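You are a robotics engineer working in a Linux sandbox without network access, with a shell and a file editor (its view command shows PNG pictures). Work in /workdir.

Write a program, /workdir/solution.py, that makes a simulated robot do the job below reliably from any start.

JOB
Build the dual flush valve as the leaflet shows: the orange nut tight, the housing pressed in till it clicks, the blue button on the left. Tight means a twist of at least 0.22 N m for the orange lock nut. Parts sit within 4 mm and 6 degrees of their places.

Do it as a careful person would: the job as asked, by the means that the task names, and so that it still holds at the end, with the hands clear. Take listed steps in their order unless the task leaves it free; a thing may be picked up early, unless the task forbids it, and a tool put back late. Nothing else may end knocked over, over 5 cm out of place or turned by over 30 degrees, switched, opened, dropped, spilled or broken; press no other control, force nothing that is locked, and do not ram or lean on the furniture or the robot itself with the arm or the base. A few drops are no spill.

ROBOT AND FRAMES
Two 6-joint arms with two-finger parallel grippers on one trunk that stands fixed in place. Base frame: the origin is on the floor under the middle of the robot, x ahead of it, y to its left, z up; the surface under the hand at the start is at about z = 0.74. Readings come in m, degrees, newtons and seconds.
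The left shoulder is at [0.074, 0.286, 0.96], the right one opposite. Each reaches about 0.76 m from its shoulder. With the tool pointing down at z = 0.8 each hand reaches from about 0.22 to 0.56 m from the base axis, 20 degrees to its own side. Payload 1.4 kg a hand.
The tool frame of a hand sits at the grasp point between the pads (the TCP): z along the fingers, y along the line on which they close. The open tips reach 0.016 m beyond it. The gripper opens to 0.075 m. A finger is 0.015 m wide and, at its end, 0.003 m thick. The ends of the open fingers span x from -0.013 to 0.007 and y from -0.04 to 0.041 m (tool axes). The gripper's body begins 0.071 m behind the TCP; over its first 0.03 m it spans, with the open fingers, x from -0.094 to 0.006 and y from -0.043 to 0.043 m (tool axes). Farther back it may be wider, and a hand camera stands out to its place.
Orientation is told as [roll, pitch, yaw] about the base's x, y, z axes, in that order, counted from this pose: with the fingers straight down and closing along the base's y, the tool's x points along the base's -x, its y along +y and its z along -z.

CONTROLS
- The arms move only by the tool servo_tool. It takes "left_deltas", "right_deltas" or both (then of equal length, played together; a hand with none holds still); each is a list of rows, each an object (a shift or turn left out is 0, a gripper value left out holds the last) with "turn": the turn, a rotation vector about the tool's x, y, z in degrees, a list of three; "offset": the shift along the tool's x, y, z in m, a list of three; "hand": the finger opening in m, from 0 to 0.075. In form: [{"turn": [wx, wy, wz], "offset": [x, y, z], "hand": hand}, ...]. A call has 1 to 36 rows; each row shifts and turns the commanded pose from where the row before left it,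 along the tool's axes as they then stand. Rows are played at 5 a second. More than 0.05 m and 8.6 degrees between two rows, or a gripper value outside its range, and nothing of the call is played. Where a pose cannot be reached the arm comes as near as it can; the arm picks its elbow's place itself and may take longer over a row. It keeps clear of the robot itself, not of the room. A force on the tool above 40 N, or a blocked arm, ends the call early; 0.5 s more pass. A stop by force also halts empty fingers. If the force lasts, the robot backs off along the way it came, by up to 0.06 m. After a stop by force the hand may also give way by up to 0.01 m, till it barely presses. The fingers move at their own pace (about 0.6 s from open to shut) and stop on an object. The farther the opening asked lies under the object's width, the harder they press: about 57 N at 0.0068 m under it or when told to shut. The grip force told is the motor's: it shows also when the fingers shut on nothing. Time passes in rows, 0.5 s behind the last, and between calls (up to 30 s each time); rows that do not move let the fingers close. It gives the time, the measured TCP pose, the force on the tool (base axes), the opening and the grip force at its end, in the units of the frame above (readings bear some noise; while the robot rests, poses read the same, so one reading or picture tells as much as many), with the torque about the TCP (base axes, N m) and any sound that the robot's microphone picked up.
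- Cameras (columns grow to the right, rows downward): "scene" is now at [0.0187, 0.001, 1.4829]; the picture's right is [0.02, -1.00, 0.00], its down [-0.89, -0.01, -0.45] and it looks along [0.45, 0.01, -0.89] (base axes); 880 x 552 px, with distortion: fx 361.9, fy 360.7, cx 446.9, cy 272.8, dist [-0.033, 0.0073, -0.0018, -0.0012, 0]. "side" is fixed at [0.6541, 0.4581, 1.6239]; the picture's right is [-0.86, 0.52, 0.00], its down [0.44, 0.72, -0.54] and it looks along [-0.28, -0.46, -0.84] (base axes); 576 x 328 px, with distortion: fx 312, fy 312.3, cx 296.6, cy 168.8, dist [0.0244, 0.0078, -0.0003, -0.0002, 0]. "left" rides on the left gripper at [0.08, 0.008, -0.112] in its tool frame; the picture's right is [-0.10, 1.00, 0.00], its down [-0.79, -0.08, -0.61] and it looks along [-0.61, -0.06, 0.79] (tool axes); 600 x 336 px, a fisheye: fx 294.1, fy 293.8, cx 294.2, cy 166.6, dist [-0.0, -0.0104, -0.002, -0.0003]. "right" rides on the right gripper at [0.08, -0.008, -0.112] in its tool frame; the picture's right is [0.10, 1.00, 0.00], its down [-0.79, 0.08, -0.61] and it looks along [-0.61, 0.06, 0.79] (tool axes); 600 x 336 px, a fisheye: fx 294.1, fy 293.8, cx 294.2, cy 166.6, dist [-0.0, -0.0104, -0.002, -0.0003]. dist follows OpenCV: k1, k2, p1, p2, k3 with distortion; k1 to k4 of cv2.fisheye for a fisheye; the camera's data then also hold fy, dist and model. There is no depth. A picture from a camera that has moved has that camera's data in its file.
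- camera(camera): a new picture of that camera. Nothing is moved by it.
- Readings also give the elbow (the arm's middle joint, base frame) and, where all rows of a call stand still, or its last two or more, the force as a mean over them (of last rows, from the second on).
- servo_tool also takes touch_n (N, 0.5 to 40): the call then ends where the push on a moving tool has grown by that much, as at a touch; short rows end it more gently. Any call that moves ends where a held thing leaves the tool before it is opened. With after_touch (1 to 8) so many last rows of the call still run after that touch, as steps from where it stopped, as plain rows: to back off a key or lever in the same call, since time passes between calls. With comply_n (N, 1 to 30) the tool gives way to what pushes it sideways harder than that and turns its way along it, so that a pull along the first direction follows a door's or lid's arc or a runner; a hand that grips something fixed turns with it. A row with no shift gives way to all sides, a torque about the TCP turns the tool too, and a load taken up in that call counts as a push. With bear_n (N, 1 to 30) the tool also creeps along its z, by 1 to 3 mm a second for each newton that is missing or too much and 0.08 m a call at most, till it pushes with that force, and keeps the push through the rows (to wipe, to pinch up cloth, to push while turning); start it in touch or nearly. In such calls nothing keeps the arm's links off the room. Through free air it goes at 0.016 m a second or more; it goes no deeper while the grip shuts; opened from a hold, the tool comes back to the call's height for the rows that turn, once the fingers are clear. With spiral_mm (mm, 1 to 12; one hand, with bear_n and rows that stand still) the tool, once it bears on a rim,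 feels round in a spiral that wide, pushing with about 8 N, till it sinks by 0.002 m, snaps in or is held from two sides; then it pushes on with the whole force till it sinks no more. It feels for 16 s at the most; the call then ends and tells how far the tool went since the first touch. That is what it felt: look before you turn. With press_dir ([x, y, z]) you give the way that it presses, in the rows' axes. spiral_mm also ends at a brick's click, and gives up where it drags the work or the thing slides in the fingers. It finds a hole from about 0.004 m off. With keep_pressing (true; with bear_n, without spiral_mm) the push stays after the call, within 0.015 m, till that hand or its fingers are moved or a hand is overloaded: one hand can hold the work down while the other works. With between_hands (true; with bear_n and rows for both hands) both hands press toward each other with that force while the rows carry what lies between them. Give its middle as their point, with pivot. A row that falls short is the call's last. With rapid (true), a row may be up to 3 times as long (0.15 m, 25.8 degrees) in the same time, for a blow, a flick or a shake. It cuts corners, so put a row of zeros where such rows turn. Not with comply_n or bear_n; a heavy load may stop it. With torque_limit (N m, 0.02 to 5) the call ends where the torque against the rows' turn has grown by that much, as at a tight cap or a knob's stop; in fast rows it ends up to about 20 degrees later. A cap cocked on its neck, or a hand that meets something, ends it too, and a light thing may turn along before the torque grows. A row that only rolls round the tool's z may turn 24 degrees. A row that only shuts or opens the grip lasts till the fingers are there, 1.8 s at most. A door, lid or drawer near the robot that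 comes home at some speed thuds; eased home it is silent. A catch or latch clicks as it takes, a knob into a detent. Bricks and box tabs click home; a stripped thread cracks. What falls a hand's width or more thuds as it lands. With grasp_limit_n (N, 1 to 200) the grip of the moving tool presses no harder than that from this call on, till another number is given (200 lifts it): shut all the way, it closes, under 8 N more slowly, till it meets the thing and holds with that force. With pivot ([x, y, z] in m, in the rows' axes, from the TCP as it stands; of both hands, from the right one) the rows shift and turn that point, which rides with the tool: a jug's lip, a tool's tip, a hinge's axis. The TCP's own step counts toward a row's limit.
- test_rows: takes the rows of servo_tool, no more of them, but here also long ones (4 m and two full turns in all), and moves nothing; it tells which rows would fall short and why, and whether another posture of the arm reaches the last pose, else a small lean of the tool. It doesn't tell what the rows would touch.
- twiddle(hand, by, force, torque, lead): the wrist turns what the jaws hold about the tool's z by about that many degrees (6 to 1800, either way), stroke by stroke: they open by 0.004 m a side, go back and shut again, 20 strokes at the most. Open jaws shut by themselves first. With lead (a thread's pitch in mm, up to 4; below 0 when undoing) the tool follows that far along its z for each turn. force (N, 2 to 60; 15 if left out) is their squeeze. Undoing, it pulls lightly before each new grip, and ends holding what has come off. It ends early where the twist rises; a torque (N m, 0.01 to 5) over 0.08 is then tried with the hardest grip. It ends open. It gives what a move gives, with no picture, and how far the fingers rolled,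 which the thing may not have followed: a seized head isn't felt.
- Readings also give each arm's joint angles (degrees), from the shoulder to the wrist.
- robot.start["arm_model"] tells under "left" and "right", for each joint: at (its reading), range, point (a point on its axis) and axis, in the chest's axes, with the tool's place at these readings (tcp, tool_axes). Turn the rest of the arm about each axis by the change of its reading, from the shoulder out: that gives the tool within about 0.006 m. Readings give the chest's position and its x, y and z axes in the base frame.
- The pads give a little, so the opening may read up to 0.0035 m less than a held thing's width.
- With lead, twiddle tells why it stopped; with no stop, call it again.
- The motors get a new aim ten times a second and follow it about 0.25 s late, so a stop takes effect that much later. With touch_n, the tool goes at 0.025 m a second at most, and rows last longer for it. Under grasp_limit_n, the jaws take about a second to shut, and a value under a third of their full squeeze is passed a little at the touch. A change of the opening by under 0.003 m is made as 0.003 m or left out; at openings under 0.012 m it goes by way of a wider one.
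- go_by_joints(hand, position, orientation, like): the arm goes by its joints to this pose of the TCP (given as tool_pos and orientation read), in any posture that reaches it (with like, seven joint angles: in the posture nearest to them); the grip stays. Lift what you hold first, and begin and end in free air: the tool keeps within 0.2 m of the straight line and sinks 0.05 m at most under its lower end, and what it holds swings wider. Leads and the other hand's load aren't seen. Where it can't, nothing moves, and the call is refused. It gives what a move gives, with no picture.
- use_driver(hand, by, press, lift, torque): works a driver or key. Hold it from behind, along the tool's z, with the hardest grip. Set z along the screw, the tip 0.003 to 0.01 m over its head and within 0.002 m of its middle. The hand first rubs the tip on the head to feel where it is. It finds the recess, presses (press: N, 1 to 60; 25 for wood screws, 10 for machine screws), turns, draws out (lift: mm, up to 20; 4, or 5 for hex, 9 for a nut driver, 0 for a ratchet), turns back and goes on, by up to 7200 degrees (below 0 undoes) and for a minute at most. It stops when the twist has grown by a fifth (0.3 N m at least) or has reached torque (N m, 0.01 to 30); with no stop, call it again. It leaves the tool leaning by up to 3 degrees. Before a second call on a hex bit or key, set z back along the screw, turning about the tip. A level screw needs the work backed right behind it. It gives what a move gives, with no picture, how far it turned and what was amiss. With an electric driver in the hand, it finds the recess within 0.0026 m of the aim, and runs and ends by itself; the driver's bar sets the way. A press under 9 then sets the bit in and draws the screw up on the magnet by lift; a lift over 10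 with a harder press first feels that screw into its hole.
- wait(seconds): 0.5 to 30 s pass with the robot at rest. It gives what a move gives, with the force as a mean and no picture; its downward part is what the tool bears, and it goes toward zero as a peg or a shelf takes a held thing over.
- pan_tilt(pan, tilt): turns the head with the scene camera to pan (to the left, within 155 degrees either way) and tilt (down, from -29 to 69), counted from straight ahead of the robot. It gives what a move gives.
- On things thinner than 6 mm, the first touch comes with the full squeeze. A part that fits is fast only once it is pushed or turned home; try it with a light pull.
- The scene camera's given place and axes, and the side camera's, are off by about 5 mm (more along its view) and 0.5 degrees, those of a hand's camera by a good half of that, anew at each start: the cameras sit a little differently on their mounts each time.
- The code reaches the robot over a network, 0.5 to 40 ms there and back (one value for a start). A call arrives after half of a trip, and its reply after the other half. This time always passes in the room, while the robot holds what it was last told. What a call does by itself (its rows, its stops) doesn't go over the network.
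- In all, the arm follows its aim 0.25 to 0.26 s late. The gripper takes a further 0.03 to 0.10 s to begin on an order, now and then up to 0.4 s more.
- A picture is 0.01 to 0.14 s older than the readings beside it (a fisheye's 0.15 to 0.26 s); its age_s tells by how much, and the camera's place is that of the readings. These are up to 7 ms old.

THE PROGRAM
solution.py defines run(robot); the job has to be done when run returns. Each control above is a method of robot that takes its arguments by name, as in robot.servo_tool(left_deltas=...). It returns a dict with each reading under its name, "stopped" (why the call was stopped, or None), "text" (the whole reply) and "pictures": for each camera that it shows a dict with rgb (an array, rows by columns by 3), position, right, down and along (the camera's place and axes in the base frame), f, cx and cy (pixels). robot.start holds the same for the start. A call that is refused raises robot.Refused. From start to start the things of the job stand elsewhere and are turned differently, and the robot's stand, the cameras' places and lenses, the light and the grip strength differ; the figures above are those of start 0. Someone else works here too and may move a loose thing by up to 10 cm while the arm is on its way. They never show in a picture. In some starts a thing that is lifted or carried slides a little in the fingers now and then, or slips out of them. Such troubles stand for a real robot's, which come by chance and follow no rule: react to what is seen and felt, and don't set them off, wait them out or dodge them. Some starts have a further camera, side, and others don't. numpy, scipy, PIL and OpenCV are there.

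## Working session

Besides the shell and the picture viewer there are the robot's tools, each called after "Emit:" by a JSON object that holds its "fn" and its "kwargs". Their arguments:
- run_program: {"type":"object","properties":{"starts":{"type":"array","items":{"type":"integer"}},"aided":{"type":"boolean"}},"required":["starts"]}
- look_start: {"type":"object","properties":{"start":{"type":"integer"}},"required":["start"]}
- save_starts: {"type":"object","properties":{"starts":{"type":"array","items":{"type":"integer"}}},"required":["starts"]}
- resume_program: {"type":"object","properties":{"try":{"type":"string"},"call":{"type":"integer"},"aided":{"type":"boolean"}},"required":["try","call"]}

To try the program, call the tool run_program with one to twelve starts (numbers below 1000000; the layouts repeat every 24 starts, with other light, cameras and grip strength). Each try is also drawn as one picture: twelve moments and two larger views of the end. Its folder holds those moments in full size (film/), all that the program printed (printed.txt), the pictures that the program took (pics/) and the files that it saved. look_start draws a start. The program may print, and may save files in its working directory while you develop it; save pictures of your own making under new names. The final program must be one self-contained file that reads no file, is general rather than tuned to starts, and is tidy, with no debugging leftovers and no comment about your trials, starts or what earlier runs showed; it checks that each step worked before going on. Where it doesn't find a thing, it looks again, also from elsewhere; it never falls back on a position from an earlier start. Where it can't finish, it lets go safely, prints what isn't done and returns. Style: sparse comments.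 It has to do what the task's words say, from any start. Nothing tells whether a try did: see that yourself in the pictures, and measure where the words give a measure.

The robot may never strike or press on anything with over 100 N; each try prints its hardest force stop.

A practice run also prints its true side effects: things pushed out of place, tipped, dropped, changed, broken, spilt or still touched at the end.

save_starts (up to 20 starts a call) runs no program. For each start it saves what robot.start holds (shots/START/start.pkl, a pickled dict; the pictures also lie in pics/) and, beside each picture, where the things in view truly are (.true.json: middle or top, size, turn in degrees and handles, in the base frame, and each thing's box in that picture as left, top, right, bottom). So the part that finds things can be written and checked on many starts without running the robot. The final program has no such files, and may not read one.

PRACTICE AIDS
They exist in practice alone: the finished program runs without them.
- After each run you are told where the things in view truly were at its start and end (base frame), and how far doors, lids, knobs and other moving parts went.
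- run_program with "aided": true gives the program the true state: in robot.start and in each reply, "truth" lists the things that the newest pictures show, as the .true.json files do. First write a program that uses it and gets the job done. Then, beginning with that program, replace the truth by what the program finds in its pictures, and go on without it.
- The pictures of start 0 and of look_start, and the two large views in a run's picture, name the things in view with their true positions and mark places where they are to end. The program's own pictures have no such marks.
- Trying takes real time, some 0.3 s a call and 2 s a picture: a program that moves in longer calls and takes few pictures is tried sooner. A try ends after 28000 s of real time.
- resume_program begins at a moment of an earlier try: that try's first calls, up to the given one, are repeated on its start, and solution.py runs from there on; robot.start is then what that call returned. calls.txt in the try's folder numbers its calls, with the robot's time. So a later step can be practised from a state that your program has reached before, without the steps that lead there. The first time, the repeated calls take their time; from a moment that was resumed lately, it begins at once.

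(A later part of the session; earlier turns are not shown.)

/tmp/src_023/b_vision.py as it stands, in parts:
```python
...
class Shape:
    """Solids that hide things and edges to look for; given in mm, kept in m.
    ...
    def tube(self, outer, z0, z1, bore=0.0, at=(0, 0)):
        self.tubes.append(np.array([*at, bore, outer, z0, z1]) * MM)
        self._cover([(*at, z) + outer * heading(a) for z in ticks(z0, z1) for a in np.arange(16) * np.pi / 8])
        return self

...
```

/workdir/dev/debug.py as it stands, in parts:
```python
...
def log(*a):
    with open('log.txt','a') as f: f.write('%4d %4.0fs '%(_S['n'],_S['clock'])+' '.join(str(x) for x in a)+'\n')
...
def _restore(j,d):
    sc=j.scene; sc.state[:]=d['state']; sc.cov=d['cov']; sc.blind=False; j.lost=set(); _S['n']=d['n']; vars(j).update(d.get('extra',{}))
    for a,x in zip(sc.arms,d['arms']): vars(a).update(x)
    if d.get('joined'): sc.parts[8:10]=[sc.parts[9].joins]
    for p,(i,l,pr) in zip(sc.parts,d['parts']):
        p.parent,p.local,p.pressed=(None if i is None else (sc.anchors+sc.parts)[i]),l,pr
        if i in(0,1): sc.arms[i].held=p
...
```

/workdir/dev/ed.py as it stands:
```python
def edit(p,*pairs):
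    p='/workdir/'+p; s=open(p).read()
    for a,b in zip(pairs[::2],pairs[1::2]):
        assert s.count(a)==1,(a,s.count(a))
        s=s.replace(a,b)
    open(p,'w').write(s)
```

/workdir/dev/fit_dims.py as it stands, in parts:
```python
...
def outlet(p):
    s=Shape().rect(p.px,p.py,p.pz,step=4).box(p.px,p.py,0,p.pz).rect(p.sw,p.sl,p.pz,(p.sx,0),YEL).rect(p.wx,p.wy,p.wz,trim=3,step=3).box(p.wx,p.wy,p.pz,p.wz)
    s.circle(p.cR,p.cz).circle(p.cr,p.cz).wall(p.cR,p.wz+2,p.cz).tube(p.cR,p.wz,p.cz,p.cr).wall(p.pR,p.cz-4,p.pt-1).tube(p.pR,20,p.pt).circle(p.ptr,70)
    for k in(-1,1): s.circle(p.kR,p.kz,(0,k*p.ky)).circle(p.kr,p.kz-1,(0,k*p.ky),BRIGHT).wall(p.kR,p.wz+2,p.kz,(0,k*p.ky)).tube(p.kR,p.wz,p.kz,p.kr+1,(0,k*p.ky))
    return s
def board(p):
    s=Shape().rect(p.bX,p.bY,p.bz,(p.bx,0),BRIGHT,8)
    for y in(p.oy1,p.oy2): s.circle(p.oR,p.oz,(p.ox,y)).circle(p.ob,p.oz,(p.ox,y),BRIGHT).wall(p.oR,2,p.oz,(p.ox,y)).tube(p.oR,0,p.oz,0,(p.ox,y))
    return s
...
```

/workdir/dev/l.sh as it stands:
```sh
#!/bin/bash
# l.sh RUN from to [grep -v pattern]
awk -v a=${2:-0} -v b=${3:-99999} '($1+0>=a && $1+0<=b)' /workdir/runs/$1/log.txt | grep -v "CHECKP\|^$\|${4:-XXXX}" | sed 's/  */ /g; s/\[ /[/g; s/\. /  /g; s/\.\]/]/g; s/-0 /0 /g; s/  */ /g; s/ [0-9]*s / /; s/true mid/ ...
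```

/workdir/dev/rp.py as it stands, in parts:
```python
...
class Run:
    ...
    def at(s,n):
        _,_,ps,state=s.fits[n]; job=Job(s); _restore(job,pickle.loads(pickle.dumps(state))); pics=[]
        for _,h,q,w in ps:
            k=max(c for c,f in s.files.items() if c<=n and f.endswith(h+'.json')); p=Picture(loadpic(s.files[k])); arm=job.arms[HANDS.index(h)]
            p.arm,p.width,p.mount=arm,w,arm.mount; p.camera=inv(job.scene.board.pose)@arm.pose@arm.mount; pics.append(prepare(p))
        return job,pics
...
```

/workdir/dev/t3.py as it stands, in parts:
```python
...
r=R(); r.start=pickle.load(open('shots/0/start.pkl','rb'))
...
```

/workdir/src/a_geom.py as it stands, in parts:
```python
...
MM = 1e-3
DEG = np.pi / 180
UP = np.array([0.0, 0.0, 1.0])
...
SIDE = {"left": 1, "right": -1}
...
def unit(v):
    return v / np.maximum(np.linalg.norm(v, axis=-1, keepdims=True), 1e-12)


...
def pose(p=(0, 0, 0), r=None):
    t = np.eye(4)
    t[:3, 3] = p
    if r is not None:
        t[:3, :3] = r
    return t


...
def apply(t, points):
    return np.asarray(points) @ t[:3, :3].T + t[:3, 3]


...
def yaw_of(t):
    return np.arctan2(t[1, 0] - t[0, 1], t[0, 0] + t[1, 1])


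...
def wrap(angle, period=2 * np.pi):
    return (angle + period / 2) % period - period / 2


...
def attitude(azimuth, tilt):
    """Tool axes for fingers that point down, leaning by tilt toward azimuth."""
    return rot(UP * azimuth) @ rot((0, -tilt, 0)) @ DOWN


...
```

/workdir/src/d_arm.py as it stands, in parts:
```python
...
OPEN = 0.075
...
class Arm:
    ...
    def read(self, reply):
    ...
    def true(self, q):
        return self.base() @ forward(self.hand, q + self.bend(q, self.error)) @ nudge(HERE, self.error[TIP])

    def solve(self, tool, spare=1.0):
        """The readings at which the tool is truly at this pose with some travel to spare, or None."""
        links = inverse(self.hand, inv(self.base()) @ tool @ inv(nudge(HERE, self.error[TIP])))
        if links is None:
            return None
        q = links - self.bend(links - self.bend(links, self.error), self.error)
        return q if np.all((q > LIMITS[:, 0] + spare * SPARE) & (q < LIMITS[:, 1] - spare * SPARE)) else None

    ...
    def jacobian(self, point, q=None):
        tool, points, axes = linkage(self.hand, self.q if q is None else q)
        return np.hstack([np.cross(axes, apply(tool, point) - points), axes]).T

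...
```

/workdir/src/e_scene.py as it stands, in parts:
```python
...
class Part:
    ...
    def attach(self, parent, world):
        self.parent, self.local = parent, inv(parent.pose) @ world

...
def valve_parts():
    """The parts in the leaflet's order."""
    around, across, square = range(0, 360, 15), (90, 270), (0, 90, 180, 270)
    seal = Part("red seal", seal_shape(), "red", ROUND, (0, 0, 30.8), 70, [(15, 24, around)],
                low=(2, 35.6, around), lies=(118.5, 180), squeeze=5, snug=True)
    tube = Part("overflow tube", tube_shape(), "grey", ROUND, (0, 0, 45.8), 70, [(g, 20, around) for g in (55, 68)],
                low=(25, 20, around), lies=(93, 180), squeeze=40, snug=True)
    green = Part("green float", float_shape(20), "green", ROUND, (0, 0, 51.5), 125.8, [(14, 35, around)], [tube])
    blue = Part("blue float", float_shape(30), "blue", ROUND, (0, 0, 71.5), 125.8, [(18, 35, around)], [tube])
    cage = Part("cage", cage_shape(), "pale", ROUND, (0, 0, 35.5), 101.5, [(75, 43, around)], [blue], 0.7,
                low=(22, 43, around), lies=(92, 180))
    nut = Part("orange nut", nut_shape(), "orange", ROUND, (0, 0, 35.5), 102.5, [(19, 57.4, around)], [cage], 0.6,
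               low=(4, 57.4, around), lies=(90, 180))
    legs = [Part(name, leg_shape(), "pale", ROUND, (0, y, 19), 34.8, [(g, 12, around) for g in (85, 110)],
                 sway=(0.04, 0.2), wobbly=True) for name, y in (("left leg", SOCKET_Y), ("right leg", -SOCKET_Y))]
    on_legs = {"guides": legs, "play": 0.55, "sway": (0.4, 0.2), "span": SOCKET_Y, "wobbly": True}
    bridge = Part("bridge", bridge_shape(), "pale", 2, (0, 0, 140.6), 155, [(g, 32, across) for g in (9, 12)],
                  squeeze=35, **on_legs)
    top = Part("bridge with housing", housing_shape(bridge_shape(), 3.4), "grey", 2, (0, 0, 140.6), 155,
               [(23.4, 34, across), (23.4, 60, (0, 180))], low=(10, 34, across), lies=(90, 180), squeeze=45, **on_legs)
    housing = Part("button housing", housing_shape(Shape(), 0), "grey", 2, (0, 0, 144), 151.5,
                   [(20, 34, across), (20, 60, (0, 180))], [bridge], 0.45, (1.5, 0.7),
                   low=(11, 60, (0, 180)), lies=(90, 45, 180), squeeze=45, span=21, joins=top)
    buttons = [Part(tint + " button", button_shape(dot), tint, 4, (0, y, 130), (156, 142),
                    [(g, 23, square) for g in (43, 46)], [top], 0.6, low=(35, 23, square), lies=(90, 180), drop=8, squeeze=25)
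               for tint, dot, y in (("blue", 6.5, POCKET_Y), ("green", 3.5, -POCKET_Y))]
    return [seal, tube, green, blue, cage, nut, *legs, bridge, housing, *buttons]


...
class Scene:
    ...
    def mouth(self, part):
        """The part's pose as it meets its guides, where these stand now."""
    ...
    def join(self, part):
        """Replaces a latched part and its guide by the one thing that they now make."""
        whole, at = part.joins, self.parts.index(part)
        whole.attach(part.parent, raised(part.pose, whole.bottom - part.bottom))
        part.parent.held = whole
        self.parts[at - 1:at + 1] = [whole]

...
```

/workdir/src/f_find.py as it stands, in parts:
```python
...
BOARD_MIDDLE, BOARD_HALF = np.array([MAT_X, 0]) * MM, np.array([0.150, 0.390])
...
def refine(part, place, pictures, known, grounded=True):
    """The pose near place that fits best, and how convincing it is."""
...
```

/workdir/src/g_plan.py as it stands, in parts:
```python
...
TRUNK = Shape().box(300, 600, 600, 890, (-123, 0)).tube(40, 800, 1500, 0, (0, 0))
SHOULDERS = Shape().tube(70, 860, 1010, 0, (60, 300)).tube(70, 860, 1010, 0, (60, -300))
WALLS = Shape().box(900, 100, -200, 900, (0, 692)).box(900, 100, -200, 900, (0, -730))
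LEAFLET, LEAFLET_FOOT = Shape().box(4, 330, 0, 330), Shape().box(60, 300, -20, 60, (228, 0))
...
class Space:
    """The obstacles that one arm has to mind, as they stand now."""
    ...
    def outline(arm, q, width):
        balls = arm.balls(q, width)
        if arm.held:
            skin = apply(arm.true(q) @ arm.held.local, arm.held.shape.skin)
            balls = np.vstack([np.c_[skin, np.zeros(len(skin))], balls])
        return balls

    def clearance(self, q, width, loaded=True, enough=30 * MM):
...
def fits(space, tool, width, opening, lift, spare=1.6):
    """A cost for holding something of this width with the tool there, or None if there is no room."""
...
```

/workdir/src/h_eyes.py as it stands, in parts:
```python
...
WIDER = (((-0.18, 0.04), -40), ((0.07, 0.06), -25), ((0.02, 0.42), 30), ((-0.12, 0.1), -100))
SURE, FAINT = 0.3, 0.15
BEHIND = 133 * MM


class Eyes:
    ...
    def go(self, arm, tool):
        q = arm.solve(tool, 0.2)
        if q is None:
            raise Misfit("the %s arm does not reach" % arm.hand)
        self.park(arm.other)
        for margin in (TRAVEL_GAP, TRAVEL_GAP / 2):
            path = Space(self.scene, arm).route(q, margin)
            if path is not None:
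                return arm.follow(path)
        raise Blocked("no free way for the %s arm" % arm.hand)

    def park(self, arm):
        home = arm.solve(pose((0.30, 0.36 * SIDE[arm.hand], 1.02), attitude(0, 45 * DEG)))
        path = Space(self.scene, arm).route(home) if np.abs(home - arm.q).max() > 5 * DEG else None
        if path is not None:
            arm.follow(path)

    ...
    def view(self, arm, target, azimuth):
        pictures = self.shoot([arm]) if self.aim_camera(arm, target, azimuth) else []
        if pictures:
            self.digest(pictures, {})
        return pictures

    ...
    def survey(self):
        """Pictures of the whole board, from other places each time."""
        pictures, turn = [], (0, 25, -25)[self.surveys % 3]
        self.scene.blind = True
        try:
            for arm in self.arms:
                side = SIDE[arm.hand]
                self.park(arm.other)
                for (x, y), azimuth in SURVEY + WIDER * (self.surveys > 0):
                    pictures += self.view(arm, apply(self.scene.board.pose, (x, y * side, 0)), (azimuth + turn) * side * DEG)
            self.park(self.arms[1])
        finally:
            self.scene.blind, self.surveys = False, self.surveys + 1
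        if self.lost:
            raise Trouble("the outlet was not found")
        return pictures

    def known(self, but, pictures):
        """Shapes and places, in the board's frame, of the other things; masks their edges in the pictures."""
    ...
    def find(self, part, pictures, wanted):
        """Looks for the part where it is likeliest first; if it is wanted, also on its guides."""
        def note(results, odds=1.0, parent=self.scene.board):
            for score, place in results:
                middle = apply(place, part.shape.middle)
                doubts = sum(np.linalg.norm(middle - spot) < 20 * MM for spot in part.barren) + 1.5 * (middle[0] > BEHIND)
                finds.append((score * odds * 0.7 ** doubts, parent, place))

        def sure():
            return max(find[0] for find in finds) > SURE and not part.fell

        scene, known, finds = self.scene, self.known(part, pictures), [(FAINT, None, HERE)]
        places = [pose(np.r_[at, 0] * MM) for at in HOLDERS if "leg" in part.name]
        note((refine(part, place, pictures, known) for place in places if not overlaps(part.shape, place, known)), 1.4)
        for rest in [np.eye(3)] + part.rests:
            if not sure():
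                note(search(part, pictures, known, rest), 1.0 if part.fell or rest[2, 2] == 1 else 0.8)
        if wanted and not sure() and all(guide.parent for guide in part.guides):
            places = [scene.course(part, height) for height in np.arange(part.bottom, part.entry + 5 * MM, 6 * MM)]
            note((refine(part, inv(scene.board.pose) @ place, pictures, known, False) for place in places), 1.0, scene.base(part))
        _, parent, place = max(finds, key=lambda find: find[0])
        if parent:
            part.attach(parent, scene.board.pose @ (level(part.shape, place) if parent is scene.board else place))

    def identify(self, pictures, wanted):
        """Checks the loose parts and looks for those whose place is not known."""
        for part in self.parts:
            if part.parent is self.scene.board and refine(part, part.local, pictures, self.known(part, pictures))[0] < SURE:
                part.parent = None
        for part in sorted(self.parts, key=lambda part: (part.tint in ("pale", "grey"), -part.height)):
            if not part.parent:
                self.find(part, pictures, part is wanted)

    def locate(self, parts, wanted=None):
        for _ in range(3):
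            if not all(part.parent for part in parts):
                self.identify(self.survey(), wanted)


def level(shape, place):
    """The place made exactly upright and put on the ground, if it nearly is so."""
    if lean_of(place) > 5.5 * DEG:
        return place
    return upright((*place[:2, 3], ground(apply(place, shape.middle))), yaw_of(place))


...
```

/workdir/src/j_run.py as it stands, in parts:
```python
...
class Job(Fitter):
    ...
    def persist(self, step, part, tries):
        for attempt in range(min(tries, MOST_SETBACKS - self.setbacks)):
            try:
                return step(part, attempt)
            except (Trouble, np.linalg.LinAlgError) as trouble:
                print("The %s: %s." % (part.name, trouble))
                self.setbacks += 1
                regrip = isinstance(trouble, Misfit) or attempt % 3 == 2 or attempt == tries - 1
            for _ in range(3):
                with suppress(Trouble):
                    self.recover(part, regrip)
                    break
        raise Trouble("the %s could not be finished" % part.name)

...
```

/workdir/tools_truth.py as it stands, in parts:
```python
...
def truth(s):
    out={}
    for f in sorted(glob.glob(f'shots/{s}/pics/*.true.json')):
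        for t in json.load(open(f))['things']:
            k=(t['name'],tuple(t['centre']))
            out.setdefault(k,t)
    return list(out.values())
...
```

```bash
cd /workdir; for s in 112 119; do n=$(grep "TROUBLE it is not in its place" runs/025_start$s/log.txt | head -1 | awk '{print $1}'); W=130 dev/l.sh 025_start$s $((n-16)) $n "fit \|RECONS\| leg "; echo; done
```

```text
 755 bridge 402/0.61/0.59 [-0.4 -0.4 168 0.9 0.2 179.9] T [0 -1 173] tilt 0 yaw 90.0 err [-0.3 0.6 0.5]
 756 g [0.7 -1.1 -2.1 -0.1 0.1 0 ] [1.1 -0.7 158.9 0.1 0.1 -180 ] F [11.5 5.7 2 ]
 757 settle 1 0.7 [0.2 0.1 -1.1 0.2 0.2 0.2]
 759 bridge 399/0.60/0.57 [0.2 0.2 159.2 0.1 -0.2 -179.9] T [0 0 164] tilt 1 yaw 90.0 err [0.2 0.2 0.7]
 759 aligned [0.1 0 4.2 0.2 0.1 0 ]
 759 PLUNGE bridge 0.1550
 760 plunged [-1.2 -0.1 152 0.8 0.3 -179.7] F [-5.4 -4.7 -0.6]
 760 DRIVE bridge 0.1406 
 761 g [-0.6 -0.6 -2.9 -0.1 0.3 0.1] [-0.5 -0.4 145.6 0.3 0.1 -179.9] F [7.3 4.1 -0.1] push 0
 762 g [0.6 0.4 -0.5 0.1 0 0.1] [0.6 0.4 141.7 0 -0.1 -179.9] F [9.3 5.7 1.4] push 0
 763 g [1 0.1 3.1 0.2 -0.5 -0.1] [1 0.1 141.3 -0.5 -0.2 179.9] F [9.3 5 4 ] push 0
 764 g [0.4 0.4 1.4 -0.1 -0.4 0 ] [0.4 0.4 139.2 -0.4 0.1 -180 ] F [4.2 2.9 8.3] push 3
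 767 bridge 322/0.56/0.54 [0.7 0.6 141.2 -0.5 -0.1 179.8] T [1 1 147] tilt 1 yaw 90.0 err [-0.4 -0.4 -0.3]
 767 CENTRE bridge 
 767 RELEASE bridge
 767 LET_GO bridge 0.0494
 768 fingers right 50.0 -> 50.0 0.1
 769 g [0.5 0 2.9 0.2 -0.4 0 ] F [-7.2 -5.2 -3.3]
 771 bridge 440/0.58/0.57 [-6.2 0.4 141.2 -2.6 0 -180 ] T [-6 0 147] tilt 3 yaw 90.0 err [-0.4 0.4 -0.3]
 771 TROUBLE it is not in its place
 771 RECOVER bridge 

 768 bridge 401/0.60/0.59 [0.7 -1 171 0.7 0.1 179.9] T [1 -1 176] tilt 1 yaw 90.0 err [-0.3 0 0.5]
 769 g [0.5 0.1 -0.5 -0.2 0.1 0.1] [0.9 0.6 160.5 0.1 0.2 -179.8] F [9.5 6.8 2.7]
 770 settle 1 0.8 [0.3 -0.2 0.3 -0.2 0 -0.1]
 772 bridge 399/0.59/0.57 [0.6 0.3 160.5 0 0 -180 ] T [1 0 165] tilt 1 yaw 90.0 err [-0.4 0.3 1 ]
 772 aligned [0.5 0.1 5.5 0 0 -0.2]
 772 PLUNGE bridge 0.1550
 773 plunged [-0.7 -1.4 152.4 0.8 0.6 -180 ] F [-1.7 -2.4 1.5]
 773 DRIVE bridge 0.1406 
 774 g [-0.8 -1.4 0.4 0 0.1 -0.2] [-0.8 -1.2 149.3 0.1 0 179.9] F [8.7 6.3 1.1] push 0
 775 g [-0.9 -0.9 -0.1 -0.1 0.2 -0.2] [-0.9 -0.8 145.7 0.2 0.1 179.8] F [1.7 0.3 2.8] push 0
 776 g [-0.2 -0.2 0.2 0 -0.1 0.1] [-0.2 -0.2 142.4 -0.1 0 -179.9] F [1.5 -0.1 2.6] push 0
 777 g [0 -0.3 1.1 0 -0.1 0.2] [0 -0.3 140 -0.1 0 -179.8] F [2.1 0.6 4.4] push 0
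 780 bridge 328/0.53/0.51 [0.2 0 141.6 -0.4 0 -179.9] T [0 0 147] tilt 2 yaw 90.0 err [0.2 0 0.1]
 780 CENTRE bridge 
 780 RELEASE bridge
 780 LET_GO bridge 0.0494
 781 fingers right 50.0 -> 50.0 0.2
 782 g [-0.2 0 1.5 0.2 -0.2 0 ] F [-8.4 -7.3 -4.1]
 784 bridge 455/0.58/0.57 [-8.4 -0.3 141.4 -3 0 179.7] T [-9 0 146] tilt 4 yaw 90.0 err [0.3 -0.3 0.9]
 784 TROUBLE it is not in its place
 784 RECOVER bridge 
```

```bash
cd /workdir; n=$(grep "TROUBLE the way" runs/025_start105/log.txt | head -1 | awk '{print $1}'); W=130 dev/l.sh 025_start105 $((n-6)) $((n+1)) "fit "; echo; for d in runs/025_start*; do echo -n "${d#runs/} "; awk '/SHOVE/{printf "shove %s ",$4} /RECHECK/{p=1} p&&/ INSTALL /{printf "INSTALL %s; ",$4} p&&/  bridge with housing [0-9]/&&!q{q=1; printf "%s ",$0} END{print ""}' $d/log.txt | sed 's/  */ /g; s/bridge with housing//; s/true mid/T/' | cut -c1-170; done
```

```text
 134 g [-2 0.8 3 0.1 0.3 0 ] [-2 0.8 25.1 0.3 -0.1 15 ] F [0.1 1.2 22.3] push 18
 137 RECONSIDER red seal 0.24 True
 137 red seal 39/0.30/0.27 [0.9 -1.3 30.4 -2.4 3.7 15.3] T [0 0 39] tilt 1 yaw -9.0 err [0.6 -0.8 -1.2]
 137 CENTRE red seal 
 138 g [0.5 0.3 -1 -0.5 0.1 0.2] [0.5 0.3 30.3 0.1 0.5 15.2] F [-9.2 11 0.1]
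 138 settle 0 0.6 [0.5 0.3 -1 -0.5 0.1 0.2]
 140 RECONSIDER red seal 0.24 True
 140 red seal 47/0.36/0.35 [0.1 0.7 32 -3.3 -0.1 14.7] T [0 0 39] tilt 1 yaw -9.0 err [-0.3 0.7 0.4]
 140 TROUBLE the way is out of reach
 140 RECOVER red seal 
 141 g [-0.1 0.7 0.5 0 -0.1 0.1] F [-0.2 -0.1 -2.6]
 141 RELEASE red seal
 141 LET_GO red seal 0.0742

025_start105 shove 45.0 1091 2155s  409/0.47/0.47 [ 9. 0.4 140.5 4.2 0.3 179.9] T [ 10. 0. 156.] tilt 4 yaw 90.0 err [ 0. 0.5 -2.1] INSTALL bridge; 
025_start108 shove 180.0 921 1907s  455/0.48/0.47 [ 0.5 -0.3 140.7 0. -0. -0.1] T [ 0. -1. 156.] tilt 0 yaw 89.0 err [ 0.5 0.7 -1.9] 
025_start110 shove 270.0 1925 3188s  426/0.50/0.50 [ 0.1 -0.1 140.6 0. -0. 179.9] T [ -1. 0. 156.] tilt 0 yaw -90.0 err [ 1.1 -0.1 -1.9] 
025_start111 shove 270.0 980 2016s  422/0.53/0.52 [ 0.3 -0.1 140.6 0. 0. -179.8] T [ 0. 0. 156.] tilt 0 yaw 90.0 err [ 0.3 -0.1 -1.9] 
025_start112 shove 225.0 1307 2394s  395/0.51/0.50 [ 0.1 -0.1 140.6 -0.1 0. 180. ] T [ 0. 0. 156.] tilt 0 yaw 90.0 err [ 0. -0.1 -1.9] 
025_start115 shove 180.0 975 1994s  450/0.55/0.54 [ -8.2 0.1 140.8 -4.7 0.1 -0.7] T [ -9. -1. 156.] tilt 4 yaw -91.0 err [-0.3 1.1 -1.8] INSTALL bridge; 
025_start117 shove 270.0 1071 2141s  415/0.52/0.52 [ -0.3 -0.1 140.6 -0. -0. 179.9] T [ 0. 0. 156.] tilt 0 yaw -90.0 err [-0.3 -0.1 -1.9] 
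025_start118 shove 90.0 863 1805s  423/0.50/0.49 [ 0.2 0.1 140.6 0. -0. 179.7] T [ 0. 0. 156.] tilt 0 yaw 89.0 err [ 0.3 0.1 -1.9] 
025_start119 shove 315.0 1057 2168s  431/0.42/0.42 [ 8.9 -0.9 140.2 2.1 0.6 179.3] T [ 9. -1. 156.] tilt 4 yaw 90.0 err [ 0.3 0.3 -2.3] INSTALL bridge; 
025_start96 
025_start97 shove 315.0 1023 2102s  447/0.43/0.43 [ 8.6 -0.9 140.4 1.5 0.5 179.4] T [ 8. 0. 156.] tilt 3 yaw 90.0 err [ 0.9 -0.7 -2.2] INSTALL bridge; 
025_start98 shove 135.0 1709 2882s  414/0.52/0.51 [ 0.4 -0.1 140.6 0. -0.1 -0.5] T [ 0. -1. 156.] tilt 0 yaw -91.0 err [ 0.4 0.9 -1.9] 
```

```bash
cd /workdir; python - <<'EOF'
import glob,re,collections
S=collections.defaultdict(list)
for d in sorted(glob.glob('runs/02[345]_start*')):
    L=open(d+'/log.txt').read().split('\n'); n0=None
    for l in L:
        m=re.match(r'\s*(\d+)\s+\d+s\s+search ([a-z ]+?) (\d+) ([\d.]+) \[\s*([-\d.]+)\s+([-\d.]+)\s+([-\d.]+)\s*\](?: ([\d.]+) \[\s*([-\d.]+)\s+([-\d.]+))?',l)
        if m:
            n0=n0 or m[1]
            if m[1]==n0: S[m[2]].append((float(m[4]),int(m[3]),d[9:],m[5]))
for k,v in S.items():
    print(k,len(v),' '.join('%.2f%s'%(s,'(%d,%s,x%s)'%(r,d[5:],x) if s<.42 else '') for s,r,d,x in sorted(v)[:12]))
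EOF
```

```text
blue button 34 0.39(1,68,x66.) 0.42 0.45 0.46 0.46 0.46 0.47 0.47 0.47 0.49 0.50 0.50
green button 38 0.19(0,97,x115.) 0.24(180,97,x76.) 0.26(90,97,x83.) 0.26(180,96,x145.) 0.36(90,96,x147.) 0.39(1,65,x123.) 0.40(1,56,x84.) 0.42 0.42 0.43 0.45 0.49
blue float 34 0.45 0.48 0.48 0.50 0.52 0.55 0.55 0.55 0.55 0.55 0.56 0.56
green float 37 0.16(0,96,x149.) 0.17(90,97,x134.) 0.22(0,97,x68.) 0.26(90,96,x124.) 0.27(2,51,x-187.) 0.29(1,51,x-184.) 0.47 0.50 0.50 0.53 0.53 0.54
orange nut 34 0.43 0.45 0.45 0.48 0.48 0.49 0.49 0.51 0.53 0.53 0.53 0.53
red seal 34 0.48 0.48 0.48 0.48 0.49 0.52 0.54 0.57 0.57 0.57 0.58 0.59
cage 34 0.31(0,86,x31.) 0.37(1,55,x60.) 0.42 0.43 0.44 0.45 0.47 0.48 0.48 0.49 0.50 0.50
overflow tube 35 0.20(1,65,x-192.) 0.32(2,65,x-37.) 0.36(1,61,x-166.) 0.38(1,59,x146.) 0.43 0.46 0.47 0.49 0.49 0.50 0.50 0.51
button housing 35 0.29(1,61,x-182.) 0.33(3,61,x-154.) 0.38(0,105,x-12.) 0.40(0,97,x-4.) 0.47 0.48 0.49 0.49 0.49 0.50 0.50 0.50
bridge 34 0.34(1,53,x122.) 0.50 0.50 0.53 0.57 0.58 0.58 0.58 0.59 0.59 0.60 0.60
right leg 2 0.26(1,61,x69.) 0.29(2,61,x44.)
```

```bash
cd /workdir; sed -n 20,52p runs/025_start97/log.txt | grep "green" | cut -c1-170; grep -n "green\|SURVEY\|TROUBLE" runs/025_start97/log.txt | grep "search\|TROUBLE\|PICK\|SURVEY" | cut -c1-150; grep "green float" runs/023_start51/log.txt | head -4 | cut -c1-150
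```

```text
  36   88s   search green button 0 0.19 [ 115. -308.   23.] 0.18 [ 113. -310.   23.] 3s
  36   88s   search green button 90 0.26 [ 83. 356.  14.] 0.24 [ 84. 369.   9.] 6s
  36   88s   search green button 180 0.24 [ 76. 358.  24.] 0.17 [ 76. 363.  32.] 3s
  36   88s   search green float 0 0.22 [ 68. 355.  10.] 0.10 [ 169. -327.    0.] 3s
  36   88s   search green float 90 0.17 [ 134. -313.   16.] 0.14 [ 56. 354.  17.] 7s
  36   88s     green float [ 68.4 354.9   0.    0.    0.   -0.1] true mid [ 68. 354.  10.] tilt 0 yaw 19.0 err [ 0.4  0.9 -0. ]
  36   88s     green button [ 106.2  363.2   12.7  -54.1  -18.5 -150.4] true mid [ 115. -308.   24.] tilt 0 yaw -26.0 err [-31.4 663.5  -9.9]
7:  10   20s SURVEY
25:  36   88s   search green button 0 0.19 [ 115. -308.   23.] 0.18 [ 113. -310.   23.] 3s
26:  36   88s   search green button 90 0.26 [ 83. 356.  14.] 0.24 [ 84. 369.   9.] 6s
27:  36   88s   search green button 180 0.24 [ 76. 358.  24.] 0.17 [ 76. 363.  32.] 3s
29:  36   88s   search green float 0 0.22 [ 68. 355.  10.] 0.10 [ 169. -327.    0.] 3s
30:  36   88s   search green float 90 0.17 [ 134. -313.   16.] 0.14 [ 56. 354.  17.] 7s
211: 153  326s PICK green float left [[0.47 0.39 0.77] az -45 t 20] 0.0350 0.0490
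1170: 886 1761s PICK green button left [[0.47 0.38 0.77] az 20 t 49] 0.0230 0.0370
1176: 890 1799s TROUBLE it is not where it was
1181: 891 1803s SURVEY
1202: 933 1914s   search green button 0 0.56 [ 115. -309.   24.] 0.56 [ 114. -307.   25.] 1s
1220: 937 1927s PICK green button right [[ 0.52 -0.28  0.8 ] az -25 t 30] 0.0230 0.0370
  36   84s   search green float 1 0.29 [-184.  317.   -3.] 0s
  36   84s   search green float 2 0.27 [-187.  319.   16.] 2s
  36   84s     green float [-183.5  317.4   -3.3  -10.3    4.1   -0.4] true mid [-184.  318.    6.] tilt 18 yaw 117.0 err [-1.3  0.1  0.5]
 237  443s INSTALL green float 
```

```bash
cd /workdir; python - <<'EOF'
import glob,re,collections
S=collections.defaultdict(list)
for d in sorted(glob.glob('runs/02[2345]_start*')):
    for l in open(d+'/log.txt'):
        m=re.match(r'\s*(\d+)\s+\d+s\s+search ([a-z ]+?) (\d+) (.*)',l)
        if m:
            for s,x,y,z in re.findall(r'([\d.]+) \[\s*([-\d.]+)\s+([-\d.]+)\s+([-\d.]+)\s*\]',m[4]):
                if float(x)>130 and float(s)>.17 and 'green' not in m[2]: S[d[5:],m[2]].append('%s(%s,%s)'%(s,x[:-1],y[:-1]))
for k,v in S.items(): print(*k,*v[:7])
EOF
```

```text
022_start28 bridge 0.29(196,242) 0.30(196,242)
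023_start59 overflow tube 0.38(146,298)
023_start61 button housing 0.42(179,215) 0.37(172,219)
024_start78 left leg 0.19(141,-59) 0.18(145,-157) 0.23(141,-36) 0.23(168,209)
024_start86 cage 0.29(137,-221)
024_start86 overflow tube 0.29(146,-233)
024_start86 bridge 0.22(148,-262)
024_start93 left leg 0.20(139,187)
025_start105 button housing 0.24(148,258)
025_start117 cage 0.18(159,42)
025_start96 cage 0.20(148,-161)
```

```bash
cd /workdir; cat > /tmp/e3.py <<'EOF'
exec(open('/workdir/dev/ed.py').read())
edit('src/h_eyes.py', '''SURE, FAINT = 0.3, 0.15
BEHIND = 133 * MM
''', '''FIRM, SURE, FAINT = 0.45, 0.3, 0.15
''',
'''        self.park(arm.other)
        for margin in''', '''        self.park(arm.other, q)
        for margin in''',
'''    def park(self, arm):
        home = arm.solve(pose((0.30, 0.36 * SIDE[arm.hand], 1.02), attitude(0, 45 * DEG)))
''', '''    def park(self, arm, coming=None):
        """Takes the arm out of the way, farther out if the other one is coming near with these readings."""
        home = arm.solve(pose((0.30, 0.36 * SIDE[arm.hand], 1.02), attitude(0, 45 * DEG)))
        if coming is not None:
            around = Space(self.scene, arm)
            around.rival = Space.outline(arm.other, coming, OPEN)
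            homes = home - np.outer(np.radians([0, 12, 24, 36]), np.eye(6)[0])
            home = max(homes, key=lambda q: around.clearance(q, OPEN, enough=15 * MM))
''',
'''                    pictures += self.view(arm, apply(self.scene.board.pose, (x, y * side, 0)), (azimuth + turn) * side * DEG)
''', '''                    with suppress(Trouble):
                        pictures += self.view(arm, apply(self.scene.board.pose, (x, y * side, 0)), (azimuth + turn) * side * DEG)
''',
'''        """Looks for the part where it is likeliest first; if it is wanted, also on its guides."""''',
'''        """Looks for the part where it is likeliest first, if it is wanted also on its guides; gives whether the find is sure."""''',
'''                doubts = sum(np.linalg.norm(middle - spot) < 20 * MM for spot in part.barren) + 1.5 * (middle[0] > BEHIND)
''', '''                behind = np.clip((middle[0] - BOARD_MIDDLE[0] - BOARD_HALF[0]) / (27 * MM), 0, 2)
                doubts = sum(np.linalg.norm(middle - spot) < 20 * MM for spot in part.barren) + behind
''',
'''        _, parent, place = max(finds, key=lambda find: find[0])
        if parent:
            part.attach(parent, scene.board.pose @ (level(part.shape, place) if parent is scene.board else place))
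''', '''        score, parent, place = max(finds, key=lambda find: find[0])
        if parent:
            part.attach(parent, scene.board.pose @ (level(part.shape, place) if parent is scene.board else place))
        return score > SURE
''',
'''        """Checks the loose parts and looks for those whose place is not known."""
        for part in self.parts:
            if part.parent is self.scene.board and refine(part, part.local, pictures, self.known(part, pictures))[0] < SURE:
                part.parent = None
        for part in sorted(self.parts, key=lambda part: (part.tint in ("pale", "grey"), -part.height)):
            if not part.parent:
                self.find(part, pictures, part is wanted)

    def locate(self, parts, wanted=None):
        for _ in range(3):
            if not all(part.parent for part in parts):
                self.identify(self.survey(), wanted)
''', '''        """Checks the loose parts and looks for those whose place is not known; gives the doubtful ones.

        If the wanted part does not show up, another may have been taken for it.
        """
        order = sorted(self.parts, key=lambda part: (1 - part.height) * (part.tint in ("pale", "grey")))
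        for enough, queue in ((SURE, order), (FIRM, sorted(order, key=lambda part: part is not wanted))):
            for part in order:
                if part.parent is self.scene.board and refine(part, part.local, pictures, self.known(part, pictures))[0] < enough:
                    part.parent = None
            doubtful = [part for part in queue if not part.parent and not self.find(part, pictures, part is wanted)]
            if not wanted or wanted.parent:
                break
        return doubtful

    def locate(self, parts, wanted=None):
        doubtful = []
        for tries in range(3):
            if any(not part.parent or tries == 1 and part in doubtful for part in parts):
                doubtful = self.identify(self.survey(), wanted)
''')
edit('src/g_plan.py', '''SHOULDERS = Shape().tube(70, 860, 1010, 0, (60, 300)).tube(70, 860, 1010, 0, (60, -300))
''', '''SHOULDERS = Shape().tube(70, 860, 920, 0, (60, 300)).tube(85, 920, 1010, 0, (60, 300))
SHOULDERS.tube(70, 860, 920, 0, (60, -300)).tube(85, 920, 1010, 0, (60, -300))
''')
EOF
python /tmp/e3.py; grep -n "def tube" -A10 src/c_shapes.py src/b_vision.py src/a_geom.py | head -30; grep -n "def distance" -B2 -A16 src/*.py | head -50; cat dev/t5.py | head -30
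```

```text
src/c_shapes.py:85:def tube_shape():
src/c_shapes.py-86-    s = sleeve(Shape(), 14, 0, 5.7, 6.5).filled_ring(8, 10, 40, 70)
src/c_shapes.py-87-    return s.circle(10, 80).wall(10, 5.7, 80).tube(10, 0, 80, 6.5).circle(6.5, 80).circle(6.5, 0)
src/c_shapes.py-88-
src/c_shapes.py-89-
src/c_shapes.py-90-def float_shape(height):
src/c_shapes.py-91-    s = sleeve(Shape(), 17.5, 0, height, 11.3).filled_ring(14.5, 3, height - 3)
src/c_shapes.py-92-    return s.circle(11.3, height - 0.3).circle(11.3, 0.3)
src/c_shapes.py-93-
src/c_shapes.py-94-
src/c_shapes.py-95-def cage_shape():
--
src/b_vision.py:51:    def tube(self, outer, z0, z1, bore=0.0, at=(0, 0)):
src/b_vision.py-52-        self.tubes.append(np.array([*at, bore, outer, z0, z1]) * MM)
src/b_vision.py-53-        self._cover([(*at, z) + outer * heading(a) for z in ticks(z0, z1) for a in np.arange(16) * np.pi / 8])
src/b_vision.py-54-        return self
src/b_vision.py-55-
src/b_vision.py-56-    def rounded(self, half_x, half_y, z0, z1, radius):
src/b_vision.py-57-        """The outline of a box with rounded edges."""
src/b_vision.py-58-        half = np.array([half_x, half_y, (z1 - z0) / 2]) - radius
src/b_vision.py-59-        for turn, signs in product(range(3), product((-1, 1), repeat=2)):
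src/b_vision.py-60-            along, *faces = np.roll(np.eye(3), turn, 0) * np.r_[1, signs][:, None]
src/b_vision.py-61-            for share in np.linspace(-1, 1, int(half @ along / 0.9) + 1):
src/b_vision.py-129-        return hidden
src/b_vision.py-130-
src/b_vision.py:131:    def distance(self, points):
src/b_vision.py-132-        """About how far each point lies outside the solids."""
src/b_vision.py-133-        nearest = np.full(len(points), np.inf)
src/b_vision.py-134-        for planes in self.hulls:
src/b_vision.py-135-            beyond = points @ planes[:, :3].T - planes[:, 3]
src/b_vision.py-136-            nearest = np.minimum(nearest, outside(beyond))
src/b_vision.py-137-        for x, y, bore, outer, z0, z1 in self.tubes:
src/b_vision.py-138-            r, z = np.hypot(points[:, 0] - x, points[:, 1] - y), points[:, 2]
src/b_vision.py-139-            nearest = np.minimum(nearest, outside(np.c_[r - outer, (bore or -1) - r, z0 - z, z - z1]))
src/b_vision.py-140-        return nearest
src/b_vision.py-141-
src/b_vision.py-142-
src/b_vision.py-143-class Picture:
src/b_vision.py-144-    def __init__(self, data):
src/b_vision.py-145-        self.data = data
src/b_vision.py-146-        self.rgb = cv2.GaussianBlur(np.asarray(data["rgb"], np.float32), (0, 0), 0.5)
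src/b_vision.py-147-        self.focal = np.array([data["f"], data.get("fy", data["f"])])
"""Identify from the first survey of recorded runs, then plan every part."""
exec(open('/workdir/dev/rp.py').read())
def desc(plan): 
    if plan is None: return 'NONE'
    arm,tool,w=plan; return f"{arm.hand[0]} t{np.arccos(-tool[2,2])/DEG:.0f}"
for name in sys.argv[1:]:
    R=Run(name); L=open(R.d+'/log.txt').read().split('\n')
    end=int([l for l in L if 'search' in l][0].split()[0])
    ns=[n for n in R.fits if n<=end]; pics=[]
    for n in ns: job,p=R.at(n); pics+=[mask_board(x) for x in p]
    sc=job.scene; t0=time.time(); job.identify(pics,None); print(name,len(pics),'%.0fs'%(time.time()-t0))
    for p in sc.parts:
        if not p.parent: print('  ',p.name,'NOT FOUND'); continue
        s=refine(p,p.local,pics,job.known(p))[0]
        plan=plan_setting(sc,p); d=desc(plan)
        if not plan:
            plan=plan_setting(sc,p,1.0); d+='>'+desc(plan)
        if not plan:
            t1=time.time(); b=list(berths(sc,p)); plan=plan_grasp(sc,p,b,HOVER,1.0,TILTS+ODD_TILTS); d+='>%d berths %.0fs '%(len(b),time.time()-t1)+desc(plan)
        if s<0.4 or 'NONE' in d or 'hous' in p.name or lean_of(p.pose)>.01: print('  ',p.name,'%.2f'%s,rel(job,p),d,flush=True)
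        p.attach(sc.outlet,sc.outlet.pose@p.seat)
```

```bash
cd /workdir; cat > dev/t8.py <<'EOF'
"""t8.py RUN..: replay the first survey through identify, compare with the logged truth."""
exec(open('/workdir/dev/rp.py').read())
import re
for name in sys.argv[1:]:
    R=Run(name); L=open(R.d+'/log.txt').read().split('\n')
    end=int([l for l in L if 'search' in l][0].split()[0]); pics=[]
    for n in [n for n in R.fits if n<=end]: job,p=R.at(n); pics+=p
    T={}
    for l in L:
        m=re.match(r'\s*\d+\s+\d+s\s+([a-z ]+?) (?:\d+/\S+ )?\[.*true mid \[(.*?)\]',l)
        if m: T.setdefault(m[1],np.array(m[2].split(),float))
    t0=time.time(); doubt=job.identify(pics,None); out=[]
    for p in job.parts:
        if not p.parent: out.append(p.name+' NONE'); continue
        e=apply(inv(job.scene.outlet.pose)@p.pose,p.shape.middle)/MM
        if p.name in T and np.linalg.norm(e-T[p.name])>5: out.append('%s %s true %s'%(p.name,e.round(0),T[p.name]))
    print(name,'%.0fs'%(time.time()-t0),'doubt',[p.name for p in doubt],out,flush=True)
EOF
cat > /tmp/v5.py <<'EOF'
exec(open('/workdir/dev/rp.py').read())
R=Run('025_start119'); job,p=R.at(164); l,r=job.arms
l.follow=lambda path,**k:print('follow',(path[-1]/DEG).round(0),l.true(path[-1])[:3,3].round(3))
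for q in ([68.8,64.1,25.8,67.5,87.1,-3.4],[30,15,90,60,80,0],[66,39,80,21,74,-16]):
    l.q=np.radians([0,-20,120,45,80,0.]); job.park(l,np.radians(q))
home = l.solve(pose((0.30, 0.36, 1.02), attitude(0, 45 * DEG))); print(Space(job.scene,l,False).clearance(home,OPEN,enough=1))
EOF
python /tmp/v5.py; R=$(ls runs | grep "^02[345]_start"); A=$(echo $R | tr ' ' '\n' | awk 'NR%2'); B=$(echo $R | tr ' ' '\n' | awk 'NR%2==0'); export OMP_NUM_THREADS=1; (python dev/t8.py $A > /tmp/t8a.txt 2>&1 & python dev/t8.py $B > /tmp/t8b.txt 2>&1; wait); cat /tmp/t8a.txt /tmp/t8b.txt | cut -c1-220
```

```text
follow [-33. -34. 128.  45.  76. -14.] [0.28 0.41 1.02]
follow [-21. -34. 128.  45.  76. -14.] [0.3  0.36 1.02]
follow [-21. -34. 128.  45.  76. -14.] [0.3  0.36 1.02]
0.022692389809029892
Still running in the background as job /tmp/bash_jobs.1000/242393ac4377 (pid 14167).
```

```bash
cat /tmp/t8a.txt /tmp/t8b.txt | cut -c1-220 | sed 's/_start/ /' | sort
```

```text
023 51 40s doubt [] []
023 52 43s doubt [] []
023 53 40s doubt [] []
023 54 42s doubt [] []
023 55 44s doubt [] []
023 56 41s doubt [] []
023 58 44s doubt [] []
023 59 40s doubt [] []
023 61 35s doubt [] ['right leg [  63. -300.   68.] true [  65. -240.   68.]']
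023 65 80s doubt ['overflow tube'] []
023 66 34s doubt [] []
023 68 41s doubt [] []
024 78 45s doubt [] []
024 80 38s doubt [] []
024 81 38s doubt [] []
024 82 41s doubt [] []
024 86 45s doubt [] []
024 87 42s doubt [] []
024 88 43s doubt [] []
024 91 40s doubt [] []
024 93 43s doubt [] []
024 94 42s doubt [] []
025 105 40s doubt [] []
025 108 53s doubt [] []
025 110 54s doubt [] []
025 111 45s doubt [] []
025 112 52s doubt [] []
025 115 57s doubt [] []
025 117 56s doubt [] []
025 118 50s doubt [] []
025 119 51s doubt [] []
025 96 60s doubt [] []
025 97 53s doubt ['green button'] []
025 98 43s doubt [] []
```

```bash
cd /workdir; cat > dev/hs3.py <<'EOF'
"""Housing tries: predicted offset at the gate, offset seen after contact, outcome."""
exec(open('/workdir/dev/rp.py').read())
import re,os
rows=[]
for d in sorted(glob.glob('runs/02[345]_start*')):
    L=open(d+'/log.txt').read().split('\n'); ns=[int(l.split()[0]) for l in L if 'PLUNGE button housing' in l]
    if not ns: continue
    R=Run(d[5:]); job=Job(R); F=sorted(R.fits); snap=[int(l.split()[0]) for l in L if 'heard: snap' in l]
    def st(n):
        j=Job(R); _restore(j,pickle.loads(pickle.dumps(R.fits[n][3]))); return j
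    for k,n in enumerate(ns):
        a=max(f for f in F if f<=n); b=min(f for f in F if f>n)
        j=st(a); h=j.parts[9]; arm=h.parent
        q=[r for r in R.rec if r[0]=='cmd' and r[1]<=n and r[2]==arm.hand][-1][4]; moved=np.abs(q-arm.q).max()>.05*DEG; arm.q=q
        down=arm.jacobian(h.local[:3,3])[:3,1]; m=j.scene.mouth(h); p=h.pose[:3,3]; p=p+down/down[2]*(m[2,3]-1*MM-p[2])
        pred=(p-m[:3,3])[:2]/MM; rad=unit(h.pose[:2,3]-(0.06,.3*SIDE[arm.hand])); yaw=wrap(yaw_of(h.pose)-yaw_of(m),np.pi)/DEG; lean=h.pose[:2,2]/DEG
        j2=st(b); ok=len(j2.parts)<12 or j2.parts[9].level<148*MM or (snap and snap[0]<b); aft=np.array([np.nan]*2); lv=np.nan
        if not ok:
            h2,b2=j2.parts[9],j2.parts[8]; aft=(h2.pose[:3,3]-apply(b2.pose,11*MM*UP))[:2]/MM; lv=h2.level/MM
        rows.append((d[5:],k,arm.hand[0],bool(ok),*pred,yaw,*lean,*aft,lv,*rad,moved,np.linalg.norm(down[:2]/down[2])))
pickle.dump(rows,open('/tmp/hs3.pkl','wb'))
X=np.array([r[3:] for r in rows],float); ok=X[:,0]>0
print(len(X),'ok',ok.sum()); np.set_printoptions(precision=2,suppress=True,linewidth=200)
print('pred ok mean/sd',X[ok,1:6].mean(0),X[ok,1:6].std(0)); print('pred fail',X[~ok,1:6].mean(0),X[~ok,1:6].std(0))
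f=X[~ok]; dlt=f[:,6:8]-f[:,1:3]; rad=f[:,9:11]
print('after',f[:,6:8].mean(0),f[:,6:8].std(0),'level',np.percentile(f[:,8],[10,50,90]))
print('delta xy',dlt.mean(0),dlt.std(0),'radial',(dlt*rad).sum(1).mean(),(dlt*rad).sum(1).std(),'tang',(dlt[:,1]*rad[:,0]-dlt[:,0]*rad[:,1]).mean())
for name in dict.fromkeys(r[0] for r in rows):
    rr=[r for r in rows if r[0]==name]
    if len(rr)>3:
        for h in 'lr':
            Y=np.array([r[3:] for r in rr if r[2]==h],float)
            if len(Y)>2: print(name,h,len(Y),'pred',Y[:,1:3].mean(0),Y[:,1:3].std(0),'after',np.nanmean(Y[:,6:8],0),np.nanstd(Y[:,6:8],0),'lv %.1f'%np.nanmean(Y[:,8]),'yaw %.1f'%Y[:,3].mean(),'lean',Y[:,4:6].mean(0),'ok at',Y[Y[:,0]>0,1:4].ravel(),'slope %.2f'%Y[:,-1].mean())
print(X[ok][:,1:6].round(1).tolist())
EOF
python dev/hs3.py
```

```text
143 ok 30
pred ok mean/sd [-0.1   0.   -0.01  0.4   0.16] [0.47 0.4  0.63 0.54 0.56]
pred fail [-0.14  0.05 -0.05  0.41  0.09] [0.42 0.45 0.59 0.61 0.62]
after [-0.13  0.23] [1.22 0.9 ] level [149.54 150.45 151.6 ]
delta xy [0.01 0.19] [1.24 0.91] radial -0.14835621087054707 1.2889713739222133 tang 0.23390441586272928
023_start51 l 5 pred [-0.46 -0.18] [0.46 0.46] after [0.48 0.44] [0.59 0.54] lv 150.1 yaw -0.4 lean [ 0.2  -0.38] ok at [-0.59 -0.89 -1.48] slope 0.12
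023_start53 l 9 pred [-0.08  0.17] [0.34 0.38] after [ 1.29 -0.11] [0.6  0.48] lv 150.2 yaw -0.2 lean [1.2 0.1] ok at [] slope 0.14
023_start55 l 10 pred [0.02 0.12] [0.47 0.33] after [-1.72  1.61] [0.59 0.61] lv 151.8 yaw 0.0 lean [ 0.15 -0.38] ok at [0.62 0.35 0.87] slope 0.12
023_start58 l 9 pred [-0.19 -0.04] [0.36 0.26] after [1.06 0.25] [1.15 0.68] lv 150.9 yaw 0.2 lean [ 0.42 -0.34] ok at [] slope 0.13
023_start59 l 6 pred [-0.2  -0.21] [0.3  0.77] after [-0.09  0.99] [0.34 0.6 ] lv 151.0 yaw -0.4 lean [ 0.43 -0.09] ok at [-0.19 -0.22  0.16] slope 0.14
023_start65 r 4 pred [-0.06  0.23] [0.1  0.15] after [-0.44 -0.04] [0.24 0.15] lv 150.0 yaw -0.3 lean [0.43 0.41] ok at [-0.12  0.13 -0.34] slope 0.10
023_start66 l 7 pred [-0.48 -0.52] [0.26 0.39] after [0.53 0.62] [1.17 0.97] lv 151.0 yaw -0.2 lean [0.61 0.39] ok at [-0.36 -0.56 -1.04] slope 0.12
024_start82 r 6 pred [-0.09  0.38] [0.32 0.26] after [-0.97 -0.67] [0.54 0.76] lv 151.0 yaw -0.4 lean [0.81 0.7 ] ok at [-0.01  0.24 -0.39] slope 0.10
024_start91 l 4 pred [-0.58  0.48] [0.47 0.32] after [ 0.04 -0.74] [0.7  0.96] lv 150.4 yaw -0.2 lean [ 1.11 -0.42] ok at [-1.23  0.57 -0.82] slope 0.12
025_start110 l 7 pred [-0.22 -0.31] [0.49 0.31] after [0.12 0.44] [0.73 0.37] lv 150.3 yaw -0.2 lean [ 0.21 -0.35] ok at [-0.39 -0.89  0.61] slope 0.13
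025_start110 r 18 pred [-0.14  0.16] [0.49 0.43] after [-0.15 -0.24] [0.71 0.57] lv 150.5 yaw -0.1 lean [0.33 0.57] ok at [] slope 0.12
025_start112 r 9 pred [-0.09 -0.06] [0.32 0.44] after [-0.73 -0.15] [1.25 0.82] lv 150.6 yaw -0.0 lean [0.41 0.29] ok at [-0.27  0.21 -0.24] slope 0.11
025_start98 l 9 pred [-0.13  0.  ] [0.31 0.26] after [-1.71  0.04] [0.63 0.79] lv 149.9 yaw 0.1 lean [ 0.08 -0.28] ok at [] slope 0.09
[[-0.6, -0.9, -1.5, 0.3, -0.8], [-0.3, -0.1, 0.1, -0.5, 0.3], [0.4, 0.3, 0.3, 0.7, 0.5], [-0.5, 0.3, -0.3, 0.0, 0.0], [0.6, 0.4, 0.9, 0.3, -0.1], [-0.1, 0.1, 0.7, -0.3, 1.0], [0.3, 0.4, 0.8, -1.0, -0.4], [-0.2, -0.2, 0.2, 0.9, -0.4], [-0.1, 0.1, -0.3, 0.6, 0.4], [-0.4, -0.6, -1.0, 1.2, 1.3], [-0.1, -0.3, 0.7, 0.3, 0.4], [0.3, -0.4, 0.1, -0.4, 0.3], [0.6, -0.3, 0.2, 0.2, 0.2], [-0.0, 0.2, -0.4, 0.9, 0.8], [0.8, 0.3, -1.0, 0.3, 0.3], [0.1, -0.0, -1.0, 0.1, 1.4], [0.8, 0.0, 0.0, 0.1, 0.2], [-1.2, 0.6, -0.8, 0.5, -0.8], [-0.9, -0.1, 0.2, 1.1, -0.7], [-0.0, -0.2, 0.4, 1.0, 0.3], [-0.1, -0.4, -0.6, 0.1, 0.1], [-0.4, -0.9, 0.6, 0.4, -0.2], [-0.3, -0.4, 1.0, 1.4, -0.5], [-0.3, 0.2, -0.2, 0.8, 0.4], [-0.6, -0.0, -0.6, 0.3, 0.5], [0.4, 0.5, 0.4, -0.2, -0.3], [-0.6, 0.0, 0.6, 0.3, -0.3], [0.0, 0.1, -0.2, 0.4, 0.0], [-0.1, 0.5, 0.6, 0.6, 0.8], [-0.4, 0.8, 0.1, 1.3, -0.1]]
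```

```bash
cd /workdir; grep -h "^[A-Za-z<].*Error\|^<run_path>" runs/02[2345]*/log.txt | cut -c1-120 | sort | uniq -c; grep -h TROUBLE runs/02[345]*/log.txt | cut -d' ' -f4- | sed 's/^ *[0-9]*s //; s/^[0-9]*s //' | sed 's/.*TROUBLE //' | cut -c1-70 | sort | uniq -c | sort -rn
```

```text
      2 <run_path>.Trouble: no free way for the left arm
      2 RuntimeError: time cap
     15 there is no way to grip it
     13 it is not where it was
     12 the right arm was held up: no room
      9 it does not go in
      7 it cannot be set in as it is held
      6 it was not found
      5 the way is out of reach
      5 its guides are not in place
      4 the fingers missed it
      4 it does not go home
      3 there is no place to put it down
      3 it is not in its place
      2 no free way for the left arm
      2 it has turned in the fingers
      1 the right arm was held up: stopped in row 9 (right hand): the held thi
      1 the right arm was held up: stopped in row 7 (right hand): the held thi
      1 the right arm was held up: stopped in row 2 (right hand): the force on
      1 the left arm was held up: stopped in row 11 (left hand): the held thin
      1 the left arm was held up: no room
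      1 the green float could not be finished
      1 the green button could not be finished
      1 the button housing could not be finished
```

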